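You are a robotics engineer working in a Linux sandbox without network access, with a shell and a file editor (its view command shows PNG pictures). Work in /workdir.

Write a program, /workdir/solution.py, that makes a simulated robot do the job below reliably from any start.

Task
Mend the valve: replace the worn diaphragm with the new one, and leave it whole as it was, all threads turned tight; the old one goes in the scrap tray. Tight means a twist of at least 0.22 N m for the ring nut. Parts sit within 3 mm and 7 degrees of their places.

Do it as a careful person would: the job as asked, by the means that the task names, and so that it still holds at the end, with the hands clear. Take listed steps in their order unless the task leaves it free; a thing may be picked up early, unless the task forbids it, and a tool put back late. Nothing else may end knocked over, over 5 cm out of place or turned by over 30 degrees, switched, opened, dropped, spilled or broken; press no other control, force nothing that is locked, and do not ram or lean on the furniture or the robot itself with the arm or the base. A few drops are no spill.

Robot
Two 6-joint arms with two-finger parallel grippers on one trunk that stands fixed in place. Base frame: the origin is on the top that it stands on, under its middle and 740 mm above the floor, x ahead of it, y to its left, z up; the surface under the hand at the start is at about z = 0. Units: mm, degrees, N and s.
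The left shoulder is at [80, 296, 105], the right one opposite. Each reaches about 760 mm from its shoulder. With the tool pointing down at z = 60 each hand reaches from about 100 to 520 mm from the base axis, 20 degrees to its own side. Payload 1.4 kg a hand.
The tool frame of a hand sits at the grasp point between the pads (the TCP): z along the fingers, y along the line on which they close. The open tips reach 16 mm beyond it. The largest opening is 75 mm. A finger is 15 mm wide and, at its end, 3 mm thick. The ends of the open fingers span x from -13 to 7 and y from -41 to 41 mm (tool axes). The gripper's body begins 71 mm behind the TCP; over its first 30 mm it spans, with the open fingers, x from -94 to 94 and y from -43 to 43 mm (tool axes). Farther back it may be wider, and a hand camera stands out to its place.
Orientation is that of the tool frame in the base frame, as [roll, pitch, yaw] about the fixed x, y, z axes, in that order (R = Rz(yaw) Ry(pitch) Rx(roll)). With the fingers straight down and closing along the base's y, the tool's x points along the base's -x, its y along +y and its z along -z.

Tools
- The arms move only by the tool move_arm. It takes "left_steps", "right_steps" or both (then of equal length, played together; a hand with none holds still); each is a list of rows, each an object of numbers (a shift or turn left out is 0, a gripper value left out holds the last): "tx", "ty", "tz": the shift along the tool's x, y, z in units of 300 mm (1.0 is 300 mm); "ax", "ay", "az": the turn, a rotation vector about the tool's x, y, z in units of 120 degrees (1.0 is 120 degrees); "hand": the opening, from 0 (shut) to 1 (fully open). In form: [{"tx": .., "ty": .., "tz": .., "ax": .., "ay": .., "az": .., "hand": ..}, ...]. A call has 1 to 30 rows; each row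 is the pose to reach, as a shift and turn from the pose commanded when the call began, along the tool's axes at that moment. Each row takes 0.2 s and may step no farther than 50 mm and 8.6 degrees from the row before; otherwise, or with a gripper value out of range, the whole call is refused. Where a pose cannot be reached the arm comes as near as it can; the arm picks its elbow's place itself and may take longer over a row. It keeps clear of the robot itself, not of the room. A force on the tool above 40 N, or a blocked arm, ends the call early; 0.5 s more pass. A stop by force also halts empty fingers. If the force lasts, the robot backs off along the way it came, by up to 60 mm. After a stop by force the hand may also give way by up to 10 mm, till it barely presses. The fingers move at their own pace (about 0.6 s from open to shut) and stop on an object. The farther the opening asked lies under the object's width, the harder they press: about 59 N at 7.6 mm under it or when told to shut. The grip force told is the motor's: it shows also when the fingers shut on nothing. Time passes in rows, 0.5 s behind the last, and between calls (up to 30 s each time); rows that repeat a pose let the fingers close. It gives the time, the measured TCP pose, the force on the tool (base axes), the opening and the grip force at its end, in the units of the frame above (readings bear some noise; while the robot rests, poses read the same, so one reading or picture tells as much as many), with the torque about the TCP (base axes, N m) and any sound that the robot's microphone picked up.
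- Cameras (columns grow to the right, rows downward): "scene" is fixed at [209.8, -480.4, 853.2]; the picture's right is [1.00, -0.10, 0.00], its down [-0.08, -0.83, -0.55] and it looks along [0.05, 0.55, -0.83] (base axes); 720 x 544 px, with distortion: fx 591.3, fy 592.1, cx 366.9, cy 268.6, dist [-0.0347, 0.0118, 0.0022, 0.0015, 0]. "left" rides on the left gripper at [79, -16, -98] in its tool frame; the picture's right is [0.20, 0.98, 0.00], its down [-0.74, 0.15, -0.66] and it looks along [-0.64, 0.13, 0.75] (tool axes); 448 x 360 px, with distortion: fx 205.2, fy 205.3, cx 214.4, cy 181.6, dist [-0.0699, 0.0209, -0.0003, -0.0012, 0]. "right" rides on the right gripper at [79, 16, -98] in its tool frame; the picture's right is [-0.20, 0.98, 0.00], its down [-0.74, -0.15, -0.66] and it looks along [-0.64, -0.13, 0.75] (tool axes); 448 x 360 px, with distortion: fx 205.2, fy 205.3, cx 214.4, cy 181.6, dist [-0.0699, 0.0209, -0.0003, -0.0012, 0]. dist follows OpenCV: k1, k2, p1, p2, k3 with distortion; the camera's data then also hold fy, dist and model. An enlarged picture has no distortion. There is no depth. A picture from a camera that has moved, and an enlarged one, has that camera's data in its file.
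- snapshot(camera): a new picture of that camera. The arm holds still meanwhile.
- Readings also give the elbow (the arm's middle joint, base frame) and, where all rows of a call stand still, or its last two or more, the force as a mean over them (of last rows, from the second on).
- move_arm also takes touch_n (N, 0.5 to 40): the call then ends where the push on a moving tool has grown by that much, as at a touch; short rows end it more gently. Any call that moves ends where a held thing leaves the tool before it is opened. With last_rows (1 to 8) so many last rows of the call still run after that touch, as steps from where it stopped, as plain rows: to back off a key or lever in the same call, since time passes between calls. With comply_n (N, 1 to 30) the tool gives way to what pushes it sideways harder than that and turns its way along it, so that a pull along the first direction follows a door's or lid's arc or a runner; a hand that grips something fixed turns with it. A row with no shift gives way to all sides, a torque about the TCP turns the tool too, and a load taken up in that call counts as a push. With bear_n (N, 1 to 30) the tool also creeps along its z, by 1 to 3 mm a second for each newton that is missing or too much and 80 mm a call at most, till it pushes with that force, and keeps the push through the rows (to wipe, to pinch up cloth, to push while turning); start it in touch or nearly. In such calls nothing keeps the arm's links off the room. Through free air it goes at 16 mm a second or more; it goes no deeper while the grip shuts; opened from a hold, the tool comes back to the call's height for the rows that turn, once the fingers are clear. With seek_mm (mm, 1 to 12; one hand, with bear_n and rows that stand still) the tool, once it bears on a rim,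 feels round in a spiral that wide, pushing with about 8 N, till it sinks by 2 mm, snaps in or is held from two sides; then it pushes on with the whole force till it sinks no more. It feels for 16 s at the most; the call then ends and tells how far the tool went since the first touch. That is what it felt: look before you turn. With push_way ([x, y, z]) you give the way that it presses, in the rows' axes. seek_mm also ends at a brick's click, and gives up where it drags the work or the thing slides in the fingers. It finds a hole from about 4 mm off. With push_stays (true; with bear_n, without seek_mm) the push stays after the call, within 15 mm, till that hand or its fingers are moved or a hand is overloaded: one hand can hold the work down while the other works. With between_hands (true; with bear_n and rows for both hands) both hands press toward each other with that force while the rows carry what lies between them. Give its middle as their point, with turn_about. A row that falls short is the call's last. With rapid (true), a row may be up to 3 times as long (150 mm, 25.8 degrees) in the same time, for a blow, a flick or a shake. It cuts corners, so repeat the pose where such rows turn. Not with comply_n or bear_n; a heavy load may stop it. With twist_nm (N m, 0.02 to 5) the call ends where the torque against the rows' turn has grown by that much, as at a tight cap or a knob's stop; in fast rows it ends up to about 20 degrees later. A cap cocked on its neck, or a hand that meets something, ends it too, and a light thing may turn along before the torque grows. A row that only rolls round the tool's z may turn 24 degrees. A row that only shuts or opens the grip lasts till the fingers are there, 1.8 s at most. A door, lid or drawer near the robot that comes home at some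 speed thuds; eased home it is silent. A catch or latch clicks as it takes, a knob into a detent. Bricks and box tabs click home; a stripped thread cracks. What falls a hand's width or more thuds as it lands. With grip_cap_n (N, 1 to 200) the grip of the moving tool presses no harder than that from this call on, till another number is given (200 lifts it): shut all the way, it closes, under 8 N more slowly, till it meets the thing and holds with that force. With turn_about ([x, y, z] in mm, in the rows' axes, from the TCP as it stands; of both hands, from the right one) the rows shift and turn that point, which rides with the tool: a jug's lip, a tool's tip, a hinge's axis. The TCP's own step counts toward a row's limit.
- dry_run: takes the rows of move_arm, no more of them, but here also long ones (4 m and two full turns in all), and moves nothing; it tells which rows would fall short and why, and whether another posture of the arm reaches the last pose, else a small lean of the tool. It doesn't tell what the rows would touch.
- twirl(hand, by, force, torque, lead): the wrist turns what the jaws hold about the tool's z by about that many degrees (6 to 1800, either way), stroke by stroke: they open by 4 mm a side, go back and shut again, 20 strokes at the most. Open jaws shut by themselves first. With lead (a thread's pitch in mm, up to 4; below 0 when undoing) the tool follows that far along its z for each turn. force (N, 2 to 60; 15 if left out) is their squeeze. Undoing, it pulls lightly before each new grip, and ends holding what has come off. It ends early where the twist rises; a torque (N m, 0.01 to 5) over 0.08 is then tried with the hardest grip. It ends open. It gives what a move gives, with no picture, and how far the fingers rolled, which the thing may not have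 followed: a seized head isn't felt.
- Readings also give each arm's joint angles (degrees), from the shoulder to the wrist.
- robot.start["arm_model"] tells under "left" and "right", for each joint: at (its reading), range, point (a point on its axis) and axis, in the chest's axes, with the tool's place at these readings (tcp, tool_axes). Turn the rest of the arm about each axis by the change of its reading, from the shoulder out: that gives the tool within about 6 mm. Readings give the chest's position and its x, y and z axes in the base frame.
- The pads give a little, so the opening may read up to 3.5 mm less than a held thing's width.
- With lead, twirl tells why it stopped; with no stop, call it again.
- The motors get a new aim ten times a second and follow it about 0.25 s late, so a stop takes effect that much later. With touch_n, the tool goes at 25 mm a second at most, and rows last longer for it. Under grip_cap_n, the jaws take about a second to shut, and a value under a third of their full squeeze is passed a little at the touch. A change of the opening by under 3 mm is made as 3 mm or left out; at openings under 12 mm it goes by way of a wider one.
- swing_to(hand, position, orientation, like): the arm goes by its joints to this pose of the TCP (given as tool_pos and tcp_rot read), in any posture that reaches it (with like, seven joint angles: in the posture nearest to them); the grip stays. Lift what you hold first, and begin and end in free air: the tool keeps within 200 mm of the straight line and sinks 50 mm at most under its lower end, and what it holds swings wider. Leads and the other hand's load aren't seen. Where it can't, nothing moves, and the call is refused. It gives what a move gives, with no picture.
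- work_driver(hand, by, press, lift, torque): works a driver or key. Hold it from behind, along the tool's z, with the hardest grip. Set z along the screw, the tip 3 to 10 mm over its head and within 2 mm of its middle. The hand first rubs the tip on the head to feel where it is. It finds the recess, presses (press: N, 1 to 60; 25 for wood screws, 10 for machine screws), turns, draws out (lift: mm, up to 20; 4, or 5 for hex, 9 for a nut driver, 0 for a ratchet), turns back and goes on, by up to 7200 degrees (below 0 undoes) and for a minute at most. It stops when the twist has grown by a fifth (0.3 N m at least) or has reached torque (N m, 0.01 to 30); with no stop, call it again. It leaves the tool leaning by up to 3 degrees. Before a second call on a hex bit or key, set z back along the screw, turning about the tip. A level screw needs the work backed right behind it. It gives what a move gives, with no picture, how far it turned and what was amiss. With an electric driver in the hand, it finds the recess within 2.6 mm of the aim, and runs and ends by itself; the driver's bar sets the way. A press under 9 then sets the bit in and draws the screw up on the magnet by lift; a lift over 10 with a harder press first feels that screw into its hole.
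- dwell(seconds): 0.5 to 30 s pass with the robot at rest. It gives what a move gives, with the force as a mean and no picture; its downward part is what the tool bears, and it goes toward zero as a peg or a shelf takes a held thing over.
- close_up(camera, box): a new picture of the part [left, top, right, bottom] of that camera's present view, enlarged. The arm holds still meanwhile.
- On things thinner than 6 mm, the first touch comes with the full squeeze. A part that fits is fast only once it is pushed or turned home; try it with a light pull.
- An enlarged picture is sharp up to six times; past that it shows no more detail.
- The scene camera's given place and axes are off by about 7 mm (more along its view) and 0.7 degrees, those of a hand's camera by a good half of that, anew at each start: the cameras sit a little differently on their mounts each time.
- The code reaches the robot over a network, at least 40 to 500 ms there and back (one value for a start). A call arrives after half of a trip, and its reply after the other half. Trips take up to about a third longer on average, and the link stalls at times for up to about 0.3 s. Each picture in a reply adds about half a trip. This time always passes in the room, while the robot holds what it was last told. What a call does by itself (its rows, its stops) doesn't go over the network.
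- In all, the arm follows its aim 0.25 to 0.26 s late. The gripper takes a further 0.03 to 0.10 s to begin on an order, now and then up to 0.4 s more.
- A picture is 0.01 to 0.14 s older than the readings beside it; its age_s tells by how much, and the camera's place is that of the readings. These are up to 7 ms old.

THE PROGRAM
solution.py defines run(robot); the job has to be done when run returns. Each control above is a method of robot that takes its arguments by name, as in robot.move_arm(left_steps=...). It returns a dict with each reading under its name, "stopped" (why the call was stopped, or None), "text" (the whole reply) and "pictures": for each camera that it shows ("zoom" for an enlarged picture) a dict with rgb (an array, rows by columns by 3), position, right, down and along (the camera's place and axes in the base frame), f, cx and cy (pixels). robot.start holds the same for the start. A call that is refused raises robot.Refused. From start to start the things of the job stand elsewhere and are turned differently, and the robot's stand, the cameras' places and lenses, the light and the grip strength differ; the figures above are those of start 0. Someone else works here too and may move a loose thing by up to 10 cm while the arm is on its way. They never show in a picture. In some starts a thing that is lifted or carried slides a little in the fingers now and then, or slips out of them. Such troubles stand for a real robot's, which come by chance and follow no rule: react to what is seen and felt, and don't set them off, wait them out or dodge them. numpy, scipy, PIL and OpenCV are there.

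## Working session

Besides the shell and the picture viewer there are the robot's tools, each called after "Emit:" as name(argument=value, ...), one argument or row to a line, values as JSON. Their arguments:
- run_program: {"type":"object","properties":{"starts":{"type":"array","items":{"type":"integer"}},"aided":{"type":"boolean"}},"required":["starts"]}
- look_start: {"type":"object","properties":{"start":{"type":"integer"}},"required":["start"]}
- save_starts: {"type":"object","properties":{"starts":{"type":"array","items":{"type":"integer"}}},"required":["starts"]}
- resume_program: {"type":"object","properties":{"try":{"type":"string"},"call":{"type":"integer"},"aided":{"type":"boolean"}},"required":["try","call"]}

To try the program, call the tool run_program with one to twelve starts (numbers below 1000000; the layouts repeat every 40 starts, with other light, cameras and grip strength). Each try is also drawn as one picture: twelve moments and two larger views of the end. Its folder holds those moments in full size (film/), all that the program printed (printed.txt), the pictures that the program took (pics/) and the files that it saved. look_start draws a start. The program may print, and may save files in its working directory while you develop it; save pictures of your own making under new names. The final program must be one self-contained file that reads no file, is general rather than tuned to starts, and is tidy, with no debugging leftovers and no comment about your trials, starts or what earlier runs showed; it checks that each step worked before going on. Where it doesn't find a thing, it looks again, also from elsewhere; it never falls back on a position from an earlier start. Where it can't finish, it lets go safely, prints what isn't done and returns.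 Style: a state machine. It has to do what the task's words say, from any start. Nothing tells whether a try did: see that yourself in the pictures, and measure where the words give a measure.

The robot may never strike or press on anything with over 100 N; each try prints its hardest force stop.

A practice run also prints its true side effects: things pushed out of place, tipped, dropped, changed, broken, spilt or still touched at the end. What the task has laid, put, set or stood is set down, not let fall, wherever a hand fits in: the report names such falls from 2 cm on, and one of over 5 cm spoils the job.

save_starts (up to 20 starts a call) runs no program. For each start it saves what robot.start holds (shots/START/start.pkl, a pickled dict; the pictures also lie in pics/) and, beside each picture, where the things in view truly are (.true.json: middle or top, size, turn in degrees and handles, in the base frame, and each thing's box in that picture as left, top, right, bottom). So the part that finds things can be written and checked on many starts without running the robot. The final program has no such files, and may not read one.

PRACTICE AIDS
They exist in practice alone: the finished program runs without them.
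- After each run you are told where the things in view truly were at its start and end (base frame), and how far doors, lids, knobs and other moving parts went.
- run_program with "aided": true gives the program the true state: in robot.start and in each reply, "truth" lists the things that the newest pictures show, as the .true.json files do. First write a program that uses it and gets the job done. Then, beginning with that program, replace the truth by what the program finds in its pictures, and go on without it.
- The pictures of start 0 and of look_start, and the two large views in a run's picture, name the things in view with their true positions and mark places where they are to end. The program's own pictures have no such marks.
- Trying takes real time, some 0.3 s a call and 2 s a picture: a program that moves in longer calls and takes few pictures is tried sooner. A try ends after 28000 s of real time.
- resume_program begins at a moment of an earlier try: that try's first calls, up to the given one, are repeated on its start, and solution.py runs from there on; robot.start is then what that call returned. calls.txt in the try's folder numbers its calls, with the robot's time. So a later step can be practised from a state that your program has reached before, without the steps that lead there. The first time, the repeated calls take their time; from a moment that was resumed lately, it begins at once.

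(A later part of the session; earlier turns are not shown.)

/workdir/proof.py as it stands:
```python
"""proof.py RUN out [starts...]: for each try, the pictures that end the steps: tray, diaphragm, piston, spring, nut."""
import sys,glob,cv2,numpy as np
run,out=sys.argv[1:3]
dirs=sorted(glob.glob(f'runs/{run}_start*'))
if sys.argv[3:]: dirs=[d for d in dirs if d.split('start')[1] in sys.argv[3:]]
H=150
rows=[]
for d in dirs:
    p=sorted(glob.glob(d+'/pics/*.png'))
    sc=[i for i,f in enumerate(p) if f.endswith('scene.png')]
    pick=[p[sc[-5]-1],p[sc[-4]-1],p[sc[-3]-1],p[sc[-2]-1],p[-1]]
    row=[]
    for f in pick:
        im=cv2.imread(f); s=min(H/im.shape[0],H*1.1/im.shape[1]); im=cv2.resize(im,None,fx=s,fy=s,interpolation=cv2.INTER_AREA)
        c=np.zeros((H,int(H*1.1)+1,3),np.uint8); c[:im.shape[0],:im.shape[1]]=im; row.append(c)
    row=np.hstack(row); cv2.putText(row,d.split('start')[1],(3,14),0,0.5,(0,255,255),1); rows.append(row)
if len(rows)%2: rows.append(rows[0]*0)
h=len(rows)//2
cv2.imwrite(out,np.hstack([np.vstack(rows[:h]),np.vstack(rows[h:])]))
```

View /workdir/view/p094.jpg

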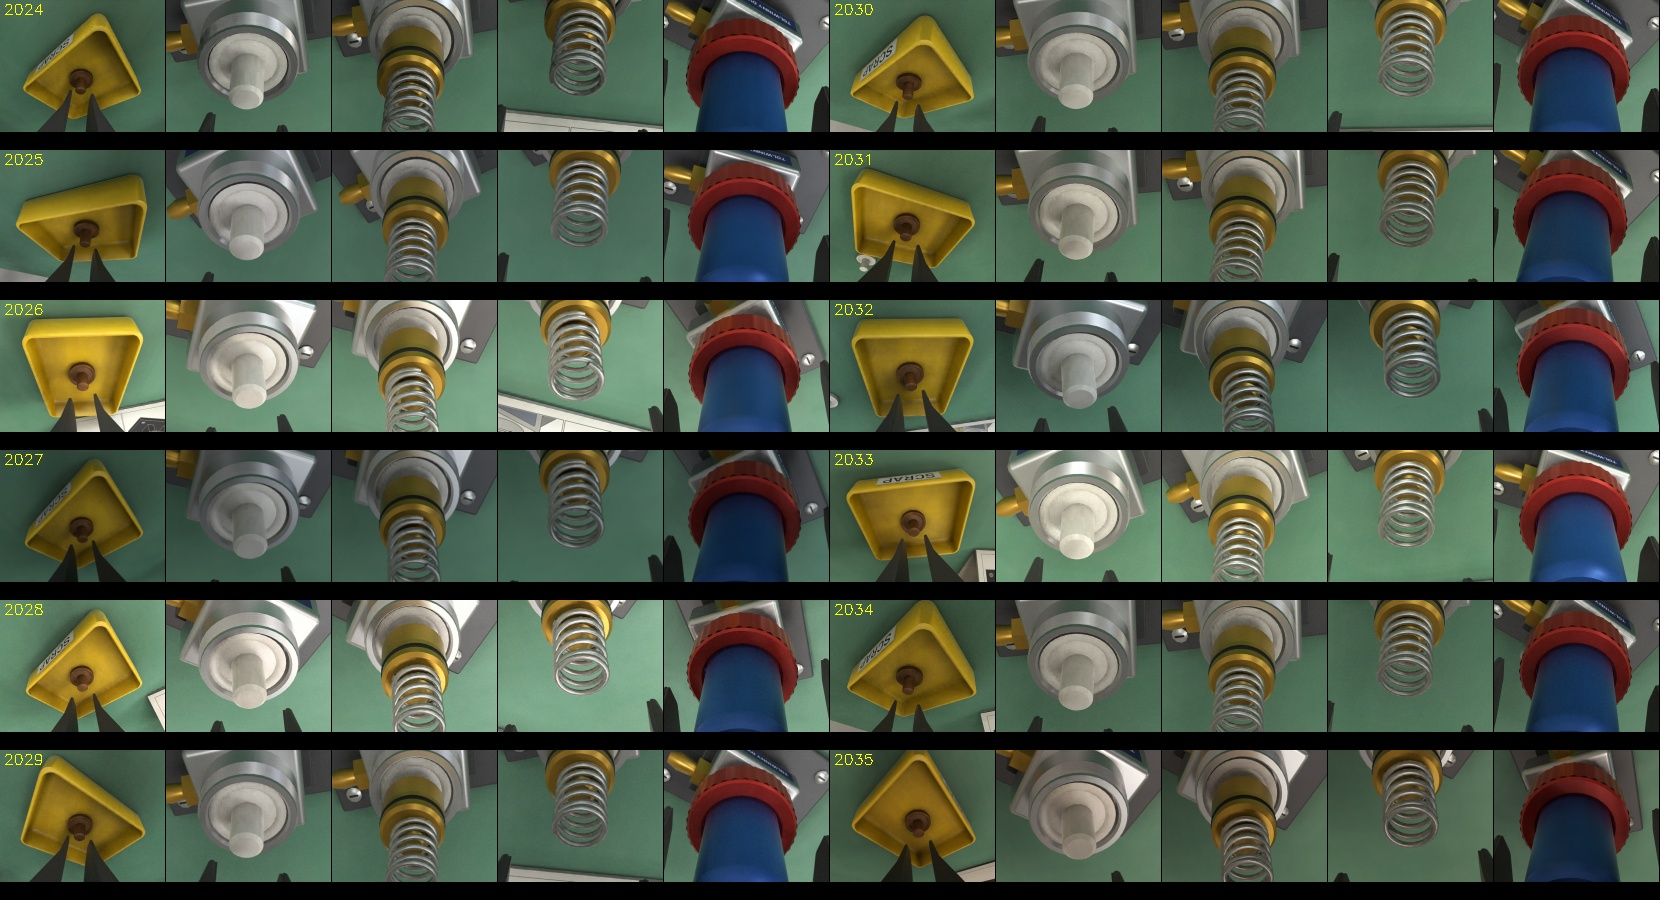

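Emit:
run_program(
  starts=[2036,2037,2038,2039,2061,2101,2048,2088,2055,2047,2063,2073],
)

```text
start 2036: the program ran to its end; ended at 955 s after 588 calls; force stops 0; side effects: none; picture: runs/095_start2036/film.png
truly, at the start (base frame, mm): new diaphragm middle [207.0, 91.0, 13.0], turned 122.0 degrees; air cylinder middle [310.0, 100.0, 107.0], turned -90.0 degrees; ring nut middle [310.0, 100.0, 72.0], turned -90.0 degrees; scrap tray top [370.0, -230.0, 4.0], turned -90.0 degrees; scrap tray middle [370.0, -230.0, 16.0], turned -90.0 degrees; leaflet middle [490.0, 128.0, 133.0], turned -86.0 degrees
truly, at the end (base frame, mm): air cylinder middle [310.0, 100.0, 107.0], turned -92.0 degrees; ring nut middle [310.0, 100.0, 72.0], turned -4.0 degrees; scrap tray middle [370.0, -230.0, 16.0], turned -90.0 degrees
Done: things found
Done: ring nut undone
Done: air cylinder taken off
Done: piston and spring taken out
Done: worn diaphragm in the scrap tray
Done: new diaphragm fitted
Done: piston fitted
Done: spring in place
Done: air cylinder fitted
Done: ring nut tight
Done: hands clear

start 2037: the program ran to its end; ended at 725 s after 515 calls; force stops 0; side effects: none; picture: runs/095_start2037/film.png
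truly, at the start (base frame, mm): new diaphragm middle [213.0, -82.0, 13.0], turned -139.0 degrees; air cylinder middle [310.0, 100.0, 107.0], turned -90.0 degrees; ring nut middle [310.0, 100.0, 72.0], turned -90.0 degrees; scrap tray top [335.0, -132.0, 4.0], turned 27.0 degrees; scrap tray middle [335.0, -132.0, 16.0], turned 27.0 degrees; leaflet middle [618.0, -14.0, 133.0], turned -104.0 degrees
truly, at the end (base frame, mm): new diaphragm middle [310.0, 100.0, 75.0], turned -91.0 degrees; air cylinder middle [310.0, 100.0, 107.0], turned -120.0 degrees; ring nut middle [310.0, 100.0, 72.0], turned 5.0 degrees; worn diaphragm middle [337.0, -133.0, 17.0], turned -109.0 degrees; scrap tray top [335.0, -132.0, 4.0], turned 27.0 degrees; scrap tray middle [335.0, -132.0, 16.0], turned 27.0 degrees
Done: things found
Done: ring nut undone
Done: air cylinder taken off
Done: piston and spring taken out
Done: worn diaphragm in the scrap tray
Done: new diaphragm fitted
Done: piston fitted
Done: spring in place
Done: air cylinder fitted
Done: ring nut tight
Done: hands clear

start 2038: the program ran to its end; ended at 695 s after 432 calls; force stops 0; side effects: none; picture: runs/095_start2038/film.png
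truly, at the start (base frame, mm): new diaphragm middle [370.0, -80.0, 13.0], turned -55.0 degrees; air cylinder middle [310.0, -150.0, 107.0], turned -90.0 degrees; ring nut middle [310.0, -150.0, 72.0], turned -90.0 degrees; scrap tray top [304.0, -346.0, 4.0], turned 98.0 degrees; scrap tray middle [304.0, -346.0, 16.0], turned 98.0 degrees; leaflet middle [570.0, -126.0, 133.0], turned -79.0 degrees
truly, at the end (base frame, mm): air cylinder middle [310.0, -150.0, 107.0], turned -92.0 degrees; ring nut middle [310.0, -150.0, 72.0], turned -6.0 degrees; worn diaphragm middle [306.0, -348.0, 17.0], turned -131.0 degrees; scrap tray top [304.0, -346.0, 4.0], turned 98.0 degrees; scrap tray middle [304.0, -346.0, 16.0], turned 98.0 degrees
Done: things found
Done: ring nut undone
Done: air cylinder taken off
Done: piston and spring taken out
Done: worn diaphragm in the scrap tray
Done: new diaphragm fitted
Done: piston fitted
Done: spring in place
Done: air cylinder fitted
Done: ring nut tight
Done: hands clear

start 2039: the program ran to its end; ended at 680 s after 509 calls; force stops 0; side effects: none; picture: runs/095_start2039/film.png
truly, at the start (base frame, mm): new diaphragm middle [233.0, 83.0, 13.0], turned -37.0 degrees; air cylinder middle [310.0, 200.0, 107.0], turned -90.0 degrees; ring nut middle [310.0, 200.0, 72.0], turned -90.0 degrees; scrap tray top [370.0, -130.0, 4.0], turned -90.0 degrees; leaflet middle [500.0, 287.0, 133.0], turned -92.0 degrees; scrap tray middle [370.0, -130.0, 16.0], turned -90.0 degrees
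truly, at the end (base frame, mm): air cylinder middle [310.0, 200.0, 107.0], turned -91.0 degrees; ring nut middle [310.0, 200.0, 72.0], turned -21.0 degrees; worn diaphragm middle [371.0, -136.0, 17.0], turned -123.0 degrees; scrap tray top [370.0, -130.0, 4.0], turned -90.0 degrees; leaflet middle [500.0, 287.0, 133.0], turned -92.0 degrees; scrap tray middle [370.0, -130.0, 16.0], turned -90.0 degrees
Done: things found
Done: ring nut undone
Done: air cylinder taken off
Done: piston and spring taken out
Done: worn diaphragm in the scrap tray
Done: new diaphragm fitted
Done: piston fitted
Done: spring in place
Done: air cylinder fitted
Done: ring nut tight
Done: hands clear

start 2061: the program ran to its end; ended at 650 s after 506 calls; force stops 0; side effects: none; picture: runs/095_start2061/film.png
truly, at the start (base frame, mm): new diaphragm middle [147.0, -239.0, 13.0], turned 122.0 degrees; air cylinder middle [210.0, -100.0, 107.0], turned -90.0 degrees; ring nut middle [210.0, -100.0, 72.0], turned -90.0 degrees; scrap tray top [270.0, -430.0, 4.0], turned -90.0 degrees; scrap tray middle [270.0, -430.0, 16.0], turned -90.0 degrees; leaflet middle [499.0, -102.0, 133.0], turned -107.0 degrees
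truly, at the end (base frame, mm): air cylinder middle [210.0, -100.0, 107.0], turned -91.0 degrees; ring nut middle [210.0, -100.0, 72.0], turned -3.0 degrees; worn diaphragm middle [273.0, -433.0, 17.0], turned -175.0 degrees; scrap tray top [270.0, -430.0, 4.0], turned -90.0 degrees; scrap tray middle [270.0, -430.0, 16.0], turned -90.0 degrees
Done: things found
Done: ring nut undone
Done: air cylinder taken off
Done: piston and spring taken out
Done: worn diaphragm in the scrap tray
Done: new diaphragm fitted
Done: piston fitted
Done: spring in place
Done: air cylinder fitted
Done: ring nut tight
Done: hands clear

start 2101: the program ran to its end; ended at 555 s after 481 calls; force stops 0; side effects: none; picture: runs/095_start2101/film.png
truly, at the start (base frame, mm): new diaphragm middle [147.0, -239.0, 13.0], turned 122.0 degrees; air cylinder middle [210.0, -100.0, 107.0], turned -90.0 degrees; ring nut middle [210.0, -100.0, 72.0], turned -90.0 degrees; scrap tray top [270.0, -430.0, 4.0], turned -90.0 degrees; scrap tray middle [270.0, -430.0, 16.0], turned -90.0 degrees; leaflet middle [499.0, -102.0, 133.0], turned -107.0 degrees
truly, at the end (base frame, mm): air cylinder middle [210.0, -100.0, 107.0], turned -92.0 degrees; ring nut middle [210.0, -100.0, 72.0], turned -5.0 degrees; worn diaphragm middle [271.0, -432.0, 17.0], turned -175.0 degrees; scrap tray top [270.0, -430.0, 4.0], turned -90.0 degrees; scrap tray middle [270.0, -430.0, 16.0], turned -90.0 degrees
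Done: things found
Done: ring nut undone
Done: air cylinder taken off
Done: piston and spring taken out
Done: worn diaphragm in the scrap tray
Done: new diaphragm fitted
Done: piston fitted
Done: spring in place
Done: air cylinder fitted
Done: ring nut tight
Done: hands clear

start 2048: the program ran to its end; ended at 634 s after 507 calls; force stops 0; side effects: none; picture: runs/095_start2048/film.png
truly, at the start (base frame, mm): new diaphragm middle [191.0, 74.0, 13.0], turned -155.0 degrees; air cylinder middle [310.0, 0.0, 107.0], turned -90.0 degrees; ring nut middle [310.0, 0.0, 72.0], turned -90.0 degrees; scrap tray top [248.0, -173.0, 4.0], turned -171.0 degrees; scrap tray middle [248.0, -173.0, 16.0], turned -171.0 degrees; leaflet middle [536.0, -65.0, 133.0], turned -110.0 degrees
truly, at the end (base frame, mm): air cylinder middle [310.0, 0.0, 107.0], turned -86.0 degrees; ring nut middle [310.0, 0.0, 72.0], turned -1.0 degrees; worn diaphragm middle [247.0, -176.0, 17.0], turned -107.0 degrees; scrap tray top [248.0, -173.0, 4.0], turned -171.0 degrees; scrap tray middle [248.0, -173.0, 16.0], turned -171.0 degrees
Done: things found
Done: ring nut undone
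Done: air cylinder taken off
Done: piston and spring taken out
Done: worn diaphragm in the scrap tray
Done: new diaphragm fitted
Done: piston fitted
Done: spring in place
Done: air cylinder fitted
Done: ring nut tight
Done: hands clear

start 2088: the program ran to its end; ended at 1110 s after 746 calls; force stops 0; side effects: none; picture: runs/095_start2088/film.png
truly, at the start (base frame, mm): new diaphragm middle [191.0, 74.0, 13.0], turned -155.0 degrees; air cylinder middle [310.0, 0.0, 107.0], turned -90.0 degrees; ring nut middle [310.0, 0.0, 72.0], turned -90.0 degrees; scrap tray top [248.0, -173.0, 4.0], turned -171.0 degrees; scrap tray middle [248.0, -173.0, 16.0], turned -171.0 degrees; leaflet middle [536.0, -65.0, 133.0], turned -110.0 degrees
truly, at the end (base frame, mm): air cylinder middle [310.0, 0.0, 107.0], turned -94.0 degrees; ring nut middle [310.0, 0.0, 72.0], turned -1.0 degrees; worn diaphragm middle [249.0, -173.0, 17.0], turned -104.0 degrees; scrap tray top [248.0, -173.0, 4.0], turned -171.0 degrees; scrap tray middle [248.0, -173.0, 16.0], turned -171.0 degrees
Done: things found
Done: ring nut undone
Done: air cylinder taken off
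Done: piston and spring taken out
Done: worn diaphragm in the scrap tray
Done: new diaphragm fitted
Done: piston fitted
Done: spring in place
Done: air cylinder fitted
Done: ring nut tight
Done: hands clear

start 2055: the program ran to its end; ended at 506 s after 378 calls; force stops 0; side effects: none; picture: runs/095_start2055/film.png
truly, at the start (base frame, mm): new diaphragm middle [214.0, -334.0, 13.0], turned 165.0 degrees; air cylinder middle [260.0, -200.0, 107.0], turned -90.0 degrees; ring nut middle [260.0, -200.0, 72.0], turned -90.0 degrees; scrap tray top [347.0, -311.0, 4.0], turned 116.0 degrees; scrap tray middle [347.0, -311.0, 16.0], turned 116.0 degrees; leaflet middle [537.0, -104.0, 133.0], turned -90.0 degrees
truly, at the end (base frame, mm): air cylinder middle [260.0, -200.0, 107.0], turned -91.0 degrees; ring nut middle [260.0, -200.0, 72.0], turned 3.0 degrees; worn diaphragm middle [346.0, -313.0, 17.0], turned -122.0 degrees; scrap tray middle [347.0, -311.0, 16.0], turned 116.0 degrees
Done: things found
Done: ring nut undone
Done: air cylinder taken off
Done: piston and spring taken out
Done: worn diaphragm in the scrap tray
Done: new diaphragm fitted
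Done: piston fitted
Done: spring in place
Done: air cylinder fitted
Done: ring nut tight
Done: hands clear

start 2047: the program ran to its end; ended at 614 s after 422 calls; force stops 0; side effects: none; picture: runs/095_start2047/film.png
truly, at the start (base frame, mm): new diaphragm middle [97.0, 130.0, 13.0], turned 10.0 degrees; air cylinder middle [310.0, 200.0, 107.0], turned -90.0 degrees; ring nut middle [310.0, 200.0, 72.0], turned -90.0 degrees; scrap tray top [370.0, -130.0, 4.0], turned -90.0 degrees; scrap tray middle [370.0, -130.0, 16.0], turned -90.0 degrees; leaflet middle [610.0, 89.0, 133.0], turned -95.0 degrees
truly, at the end (base frame, mm): air cylinder middle [310.0, 200.0, 107.0], turned -87.0 degrees; ring nut middle [310.0, 200.0, 72.0], turned -1.0 degrees; worn diaphragm middle [373.0, -135.0, 17.0], turned -123.0 degrees; scrap tray top [370.0, -130.0, 4.0], turned -90.0 degrees; scrap tray middle [370.0, -130.0, 16.0], turned -90.0 degrees
Done: things found
Done: ring nut undone
Done: air cylinder taken off
Done: piston and spring taken out
Done: worn diaphragm in the scrap tray
Done: new diaphragm fitted
Done: piston fitted
Done: spring in place
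Done: air cylinder fitted
Done: ring nut tight
Done: hands clear

start 2063: the program ran to its end; ended at 567 s after 374 calls; force stops 0; side effects: none; picture: runs/095_start2063/film.png
truly, at the start (base frame, mm): new diaphragm middle [395.0, -407.0, 13.0], turned -4.0 degrees; air cylinder middle [310.0, -200.0, 107.0], turned -90.0 degrees; ring nut middle [310.0, -200.0, 72.0], turned -90.0 degrees; scrap tray top [263.0, -414.0, 4.0], turned 120.0 degrees; leaflet middle [601.0, -254.0, 133.0], turned -90.0 degrees; scrap tray middle [263.0, -414.0, 16.0], turned 120.0 degrees
truly, at the end (base frame, mm): air cylinder middle [310.0, -200.0, 107.0], turned -86.0 degrees; ring nut middle [310.0, -200.0, 72.0], turned 2.0 degrees; worn diaphragm middle [264.0, -417.0, 17.0], turned -140.0 degrees; scrap tray top [263.0, -414.0, 4.0], turned 120.0 degrees; scrap tray middle [263.0, -414.0, 16.0], turned 120.0 degrees
Done: things found
Done: ring nut undone
Done: air cylinder taken off
Done: piston and spring taken out
Done: worn diaphragm in the scrap tray
Done: new diaphragm fitted
Done: piston fitted
Done: spring in place
Done: air cylinder fitted
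Done: ring nut tight
Done: hands clear

start 2073: the program ran to its end; ended at 562 s after 422 calls; force stops 0; side effects: none; picture: runs/095_start2073/film.png
truly, at the start (base frame, mm): new diaphragm middle [395.0, 135.0, 13.0], turned -111.0 degrees; air cylinder middle [310.0, 100.0, 107.0], turned -90.0 degrees; ring nut middle [310.0, 100.0, 72.0], turned -90.0 degrees; scrap tray top [370.0, -230.0, 4.0], turned -90.0 degrees; scrap tray middle [370.0, -230.0, 16.0], turned -90.0 degrees; leaflet middle [583.0, 60.0, 133.0], turned -102.0 degrees
truly, at the end (base frame, mm): air cylinder middle [310.0, 100.0, 107.0], turned -93.0 degrees; ring nut middle [310.0, 100.0, 72.0], turned -1.0 degrees; worn diaphragm middle [374.0, -230.0, 17.0], turned 156.0 degrees; scrap tray top [370.0, -230.0, 4.0], turned -90.0 degrees; scrap tray middle [370.0, -230.0, 16.0], turned -90.0 degrees
Done: things found
Done: ring nut undone
Done: air cylinder taken off
Done: piston and spring taken out
Done: worn diaphragm in the scrap tray
Done: new diaphragm fitted
Done: piston fitted
Done: spring in place
Done: air cylinder fitted
Done: ring nut tight
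Done: hands clear
```

```bash
cd /workdir && cmp solution.py final_v2.py && python3 proof.py 095 view/p095.jpg && grep -c "Trouble\|Not done" runs/09[1245]_*/printed.txt | grep -v ":0"; for s in 2088 2036; do echo $s; grep snapshot runs/095_start$s/calls.txt | cut -d' ' -f1,2 | tr '\n' ';'; tail -1 runs/095_start$s/calls.txt; done
```

```text
runs/091_start2008/printed.txt:6
2088
5 8.9;8 17.4;12 30.2;15 34.1;20 40.0;22 43.5;24 49.7;26 53.0;28 56.5;29 57.0;107 190.1;127 223.0;144 253.3;163 283.4;190 322.6;222 371.9;226 375.3;253 416.7;746 1109.7 s move_arm
2036
5 9.8;8 18.8;12 32.2;15 36.4;19 42.4;21 46.0;23 52.6;25 56.0;27 59.5;28 60.2;109 199.9;128 234.2;146 266.4;184 338.2;216 388.6;241 429.1;245 432.6;278 483.9;588 955.0 s move_arm
```

View /workdir/view/p095.jpg

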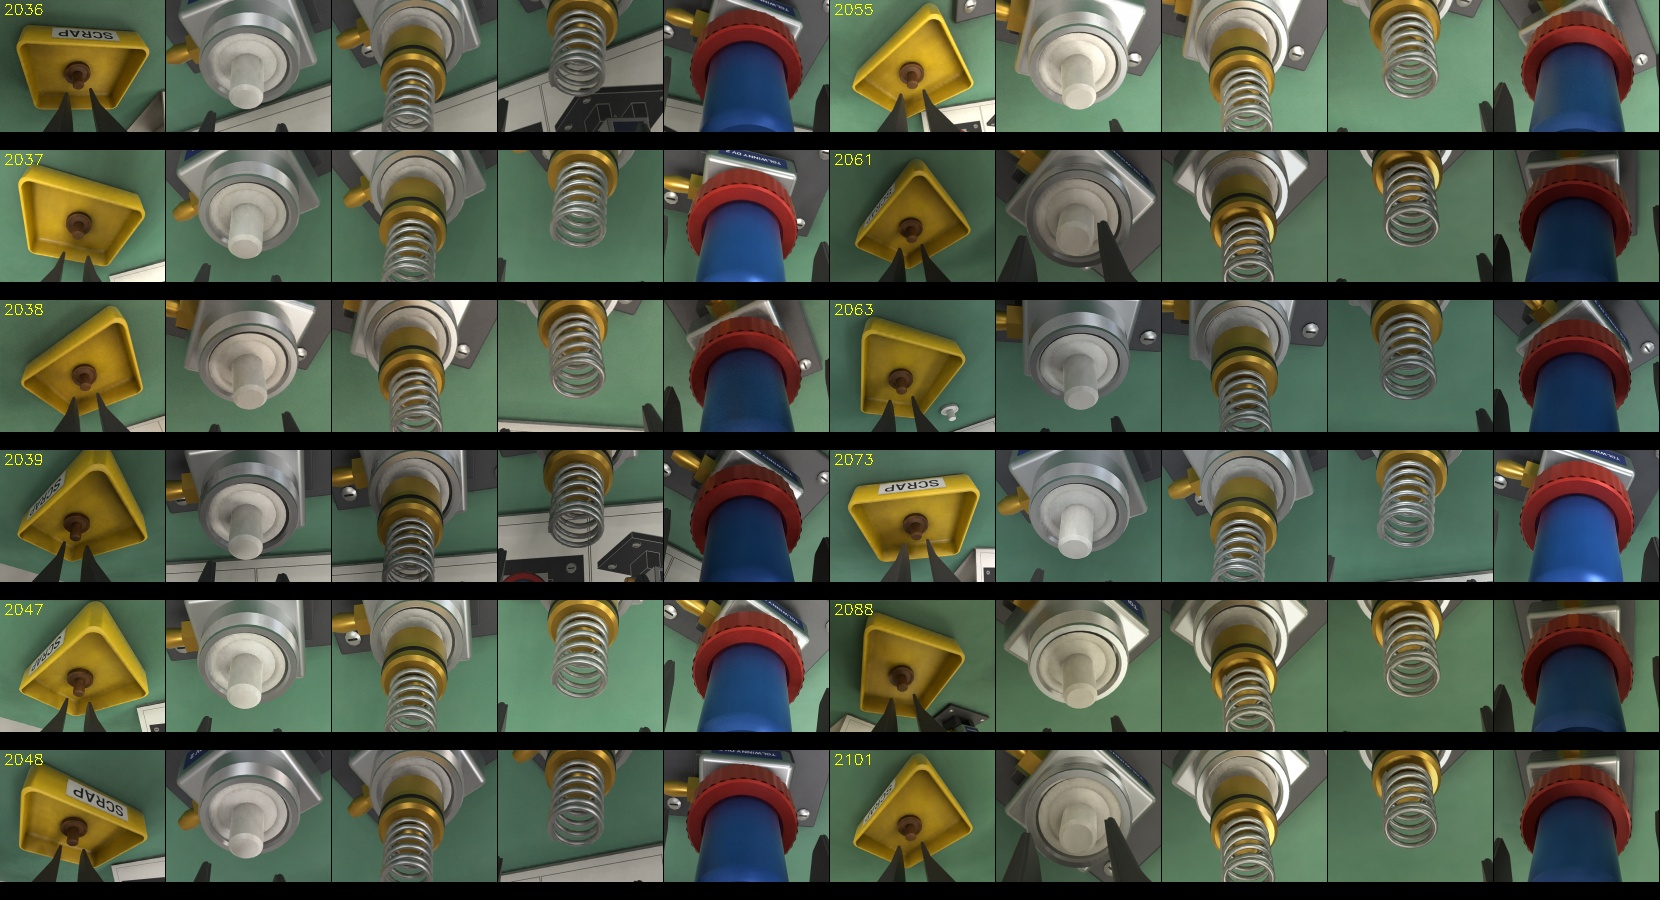

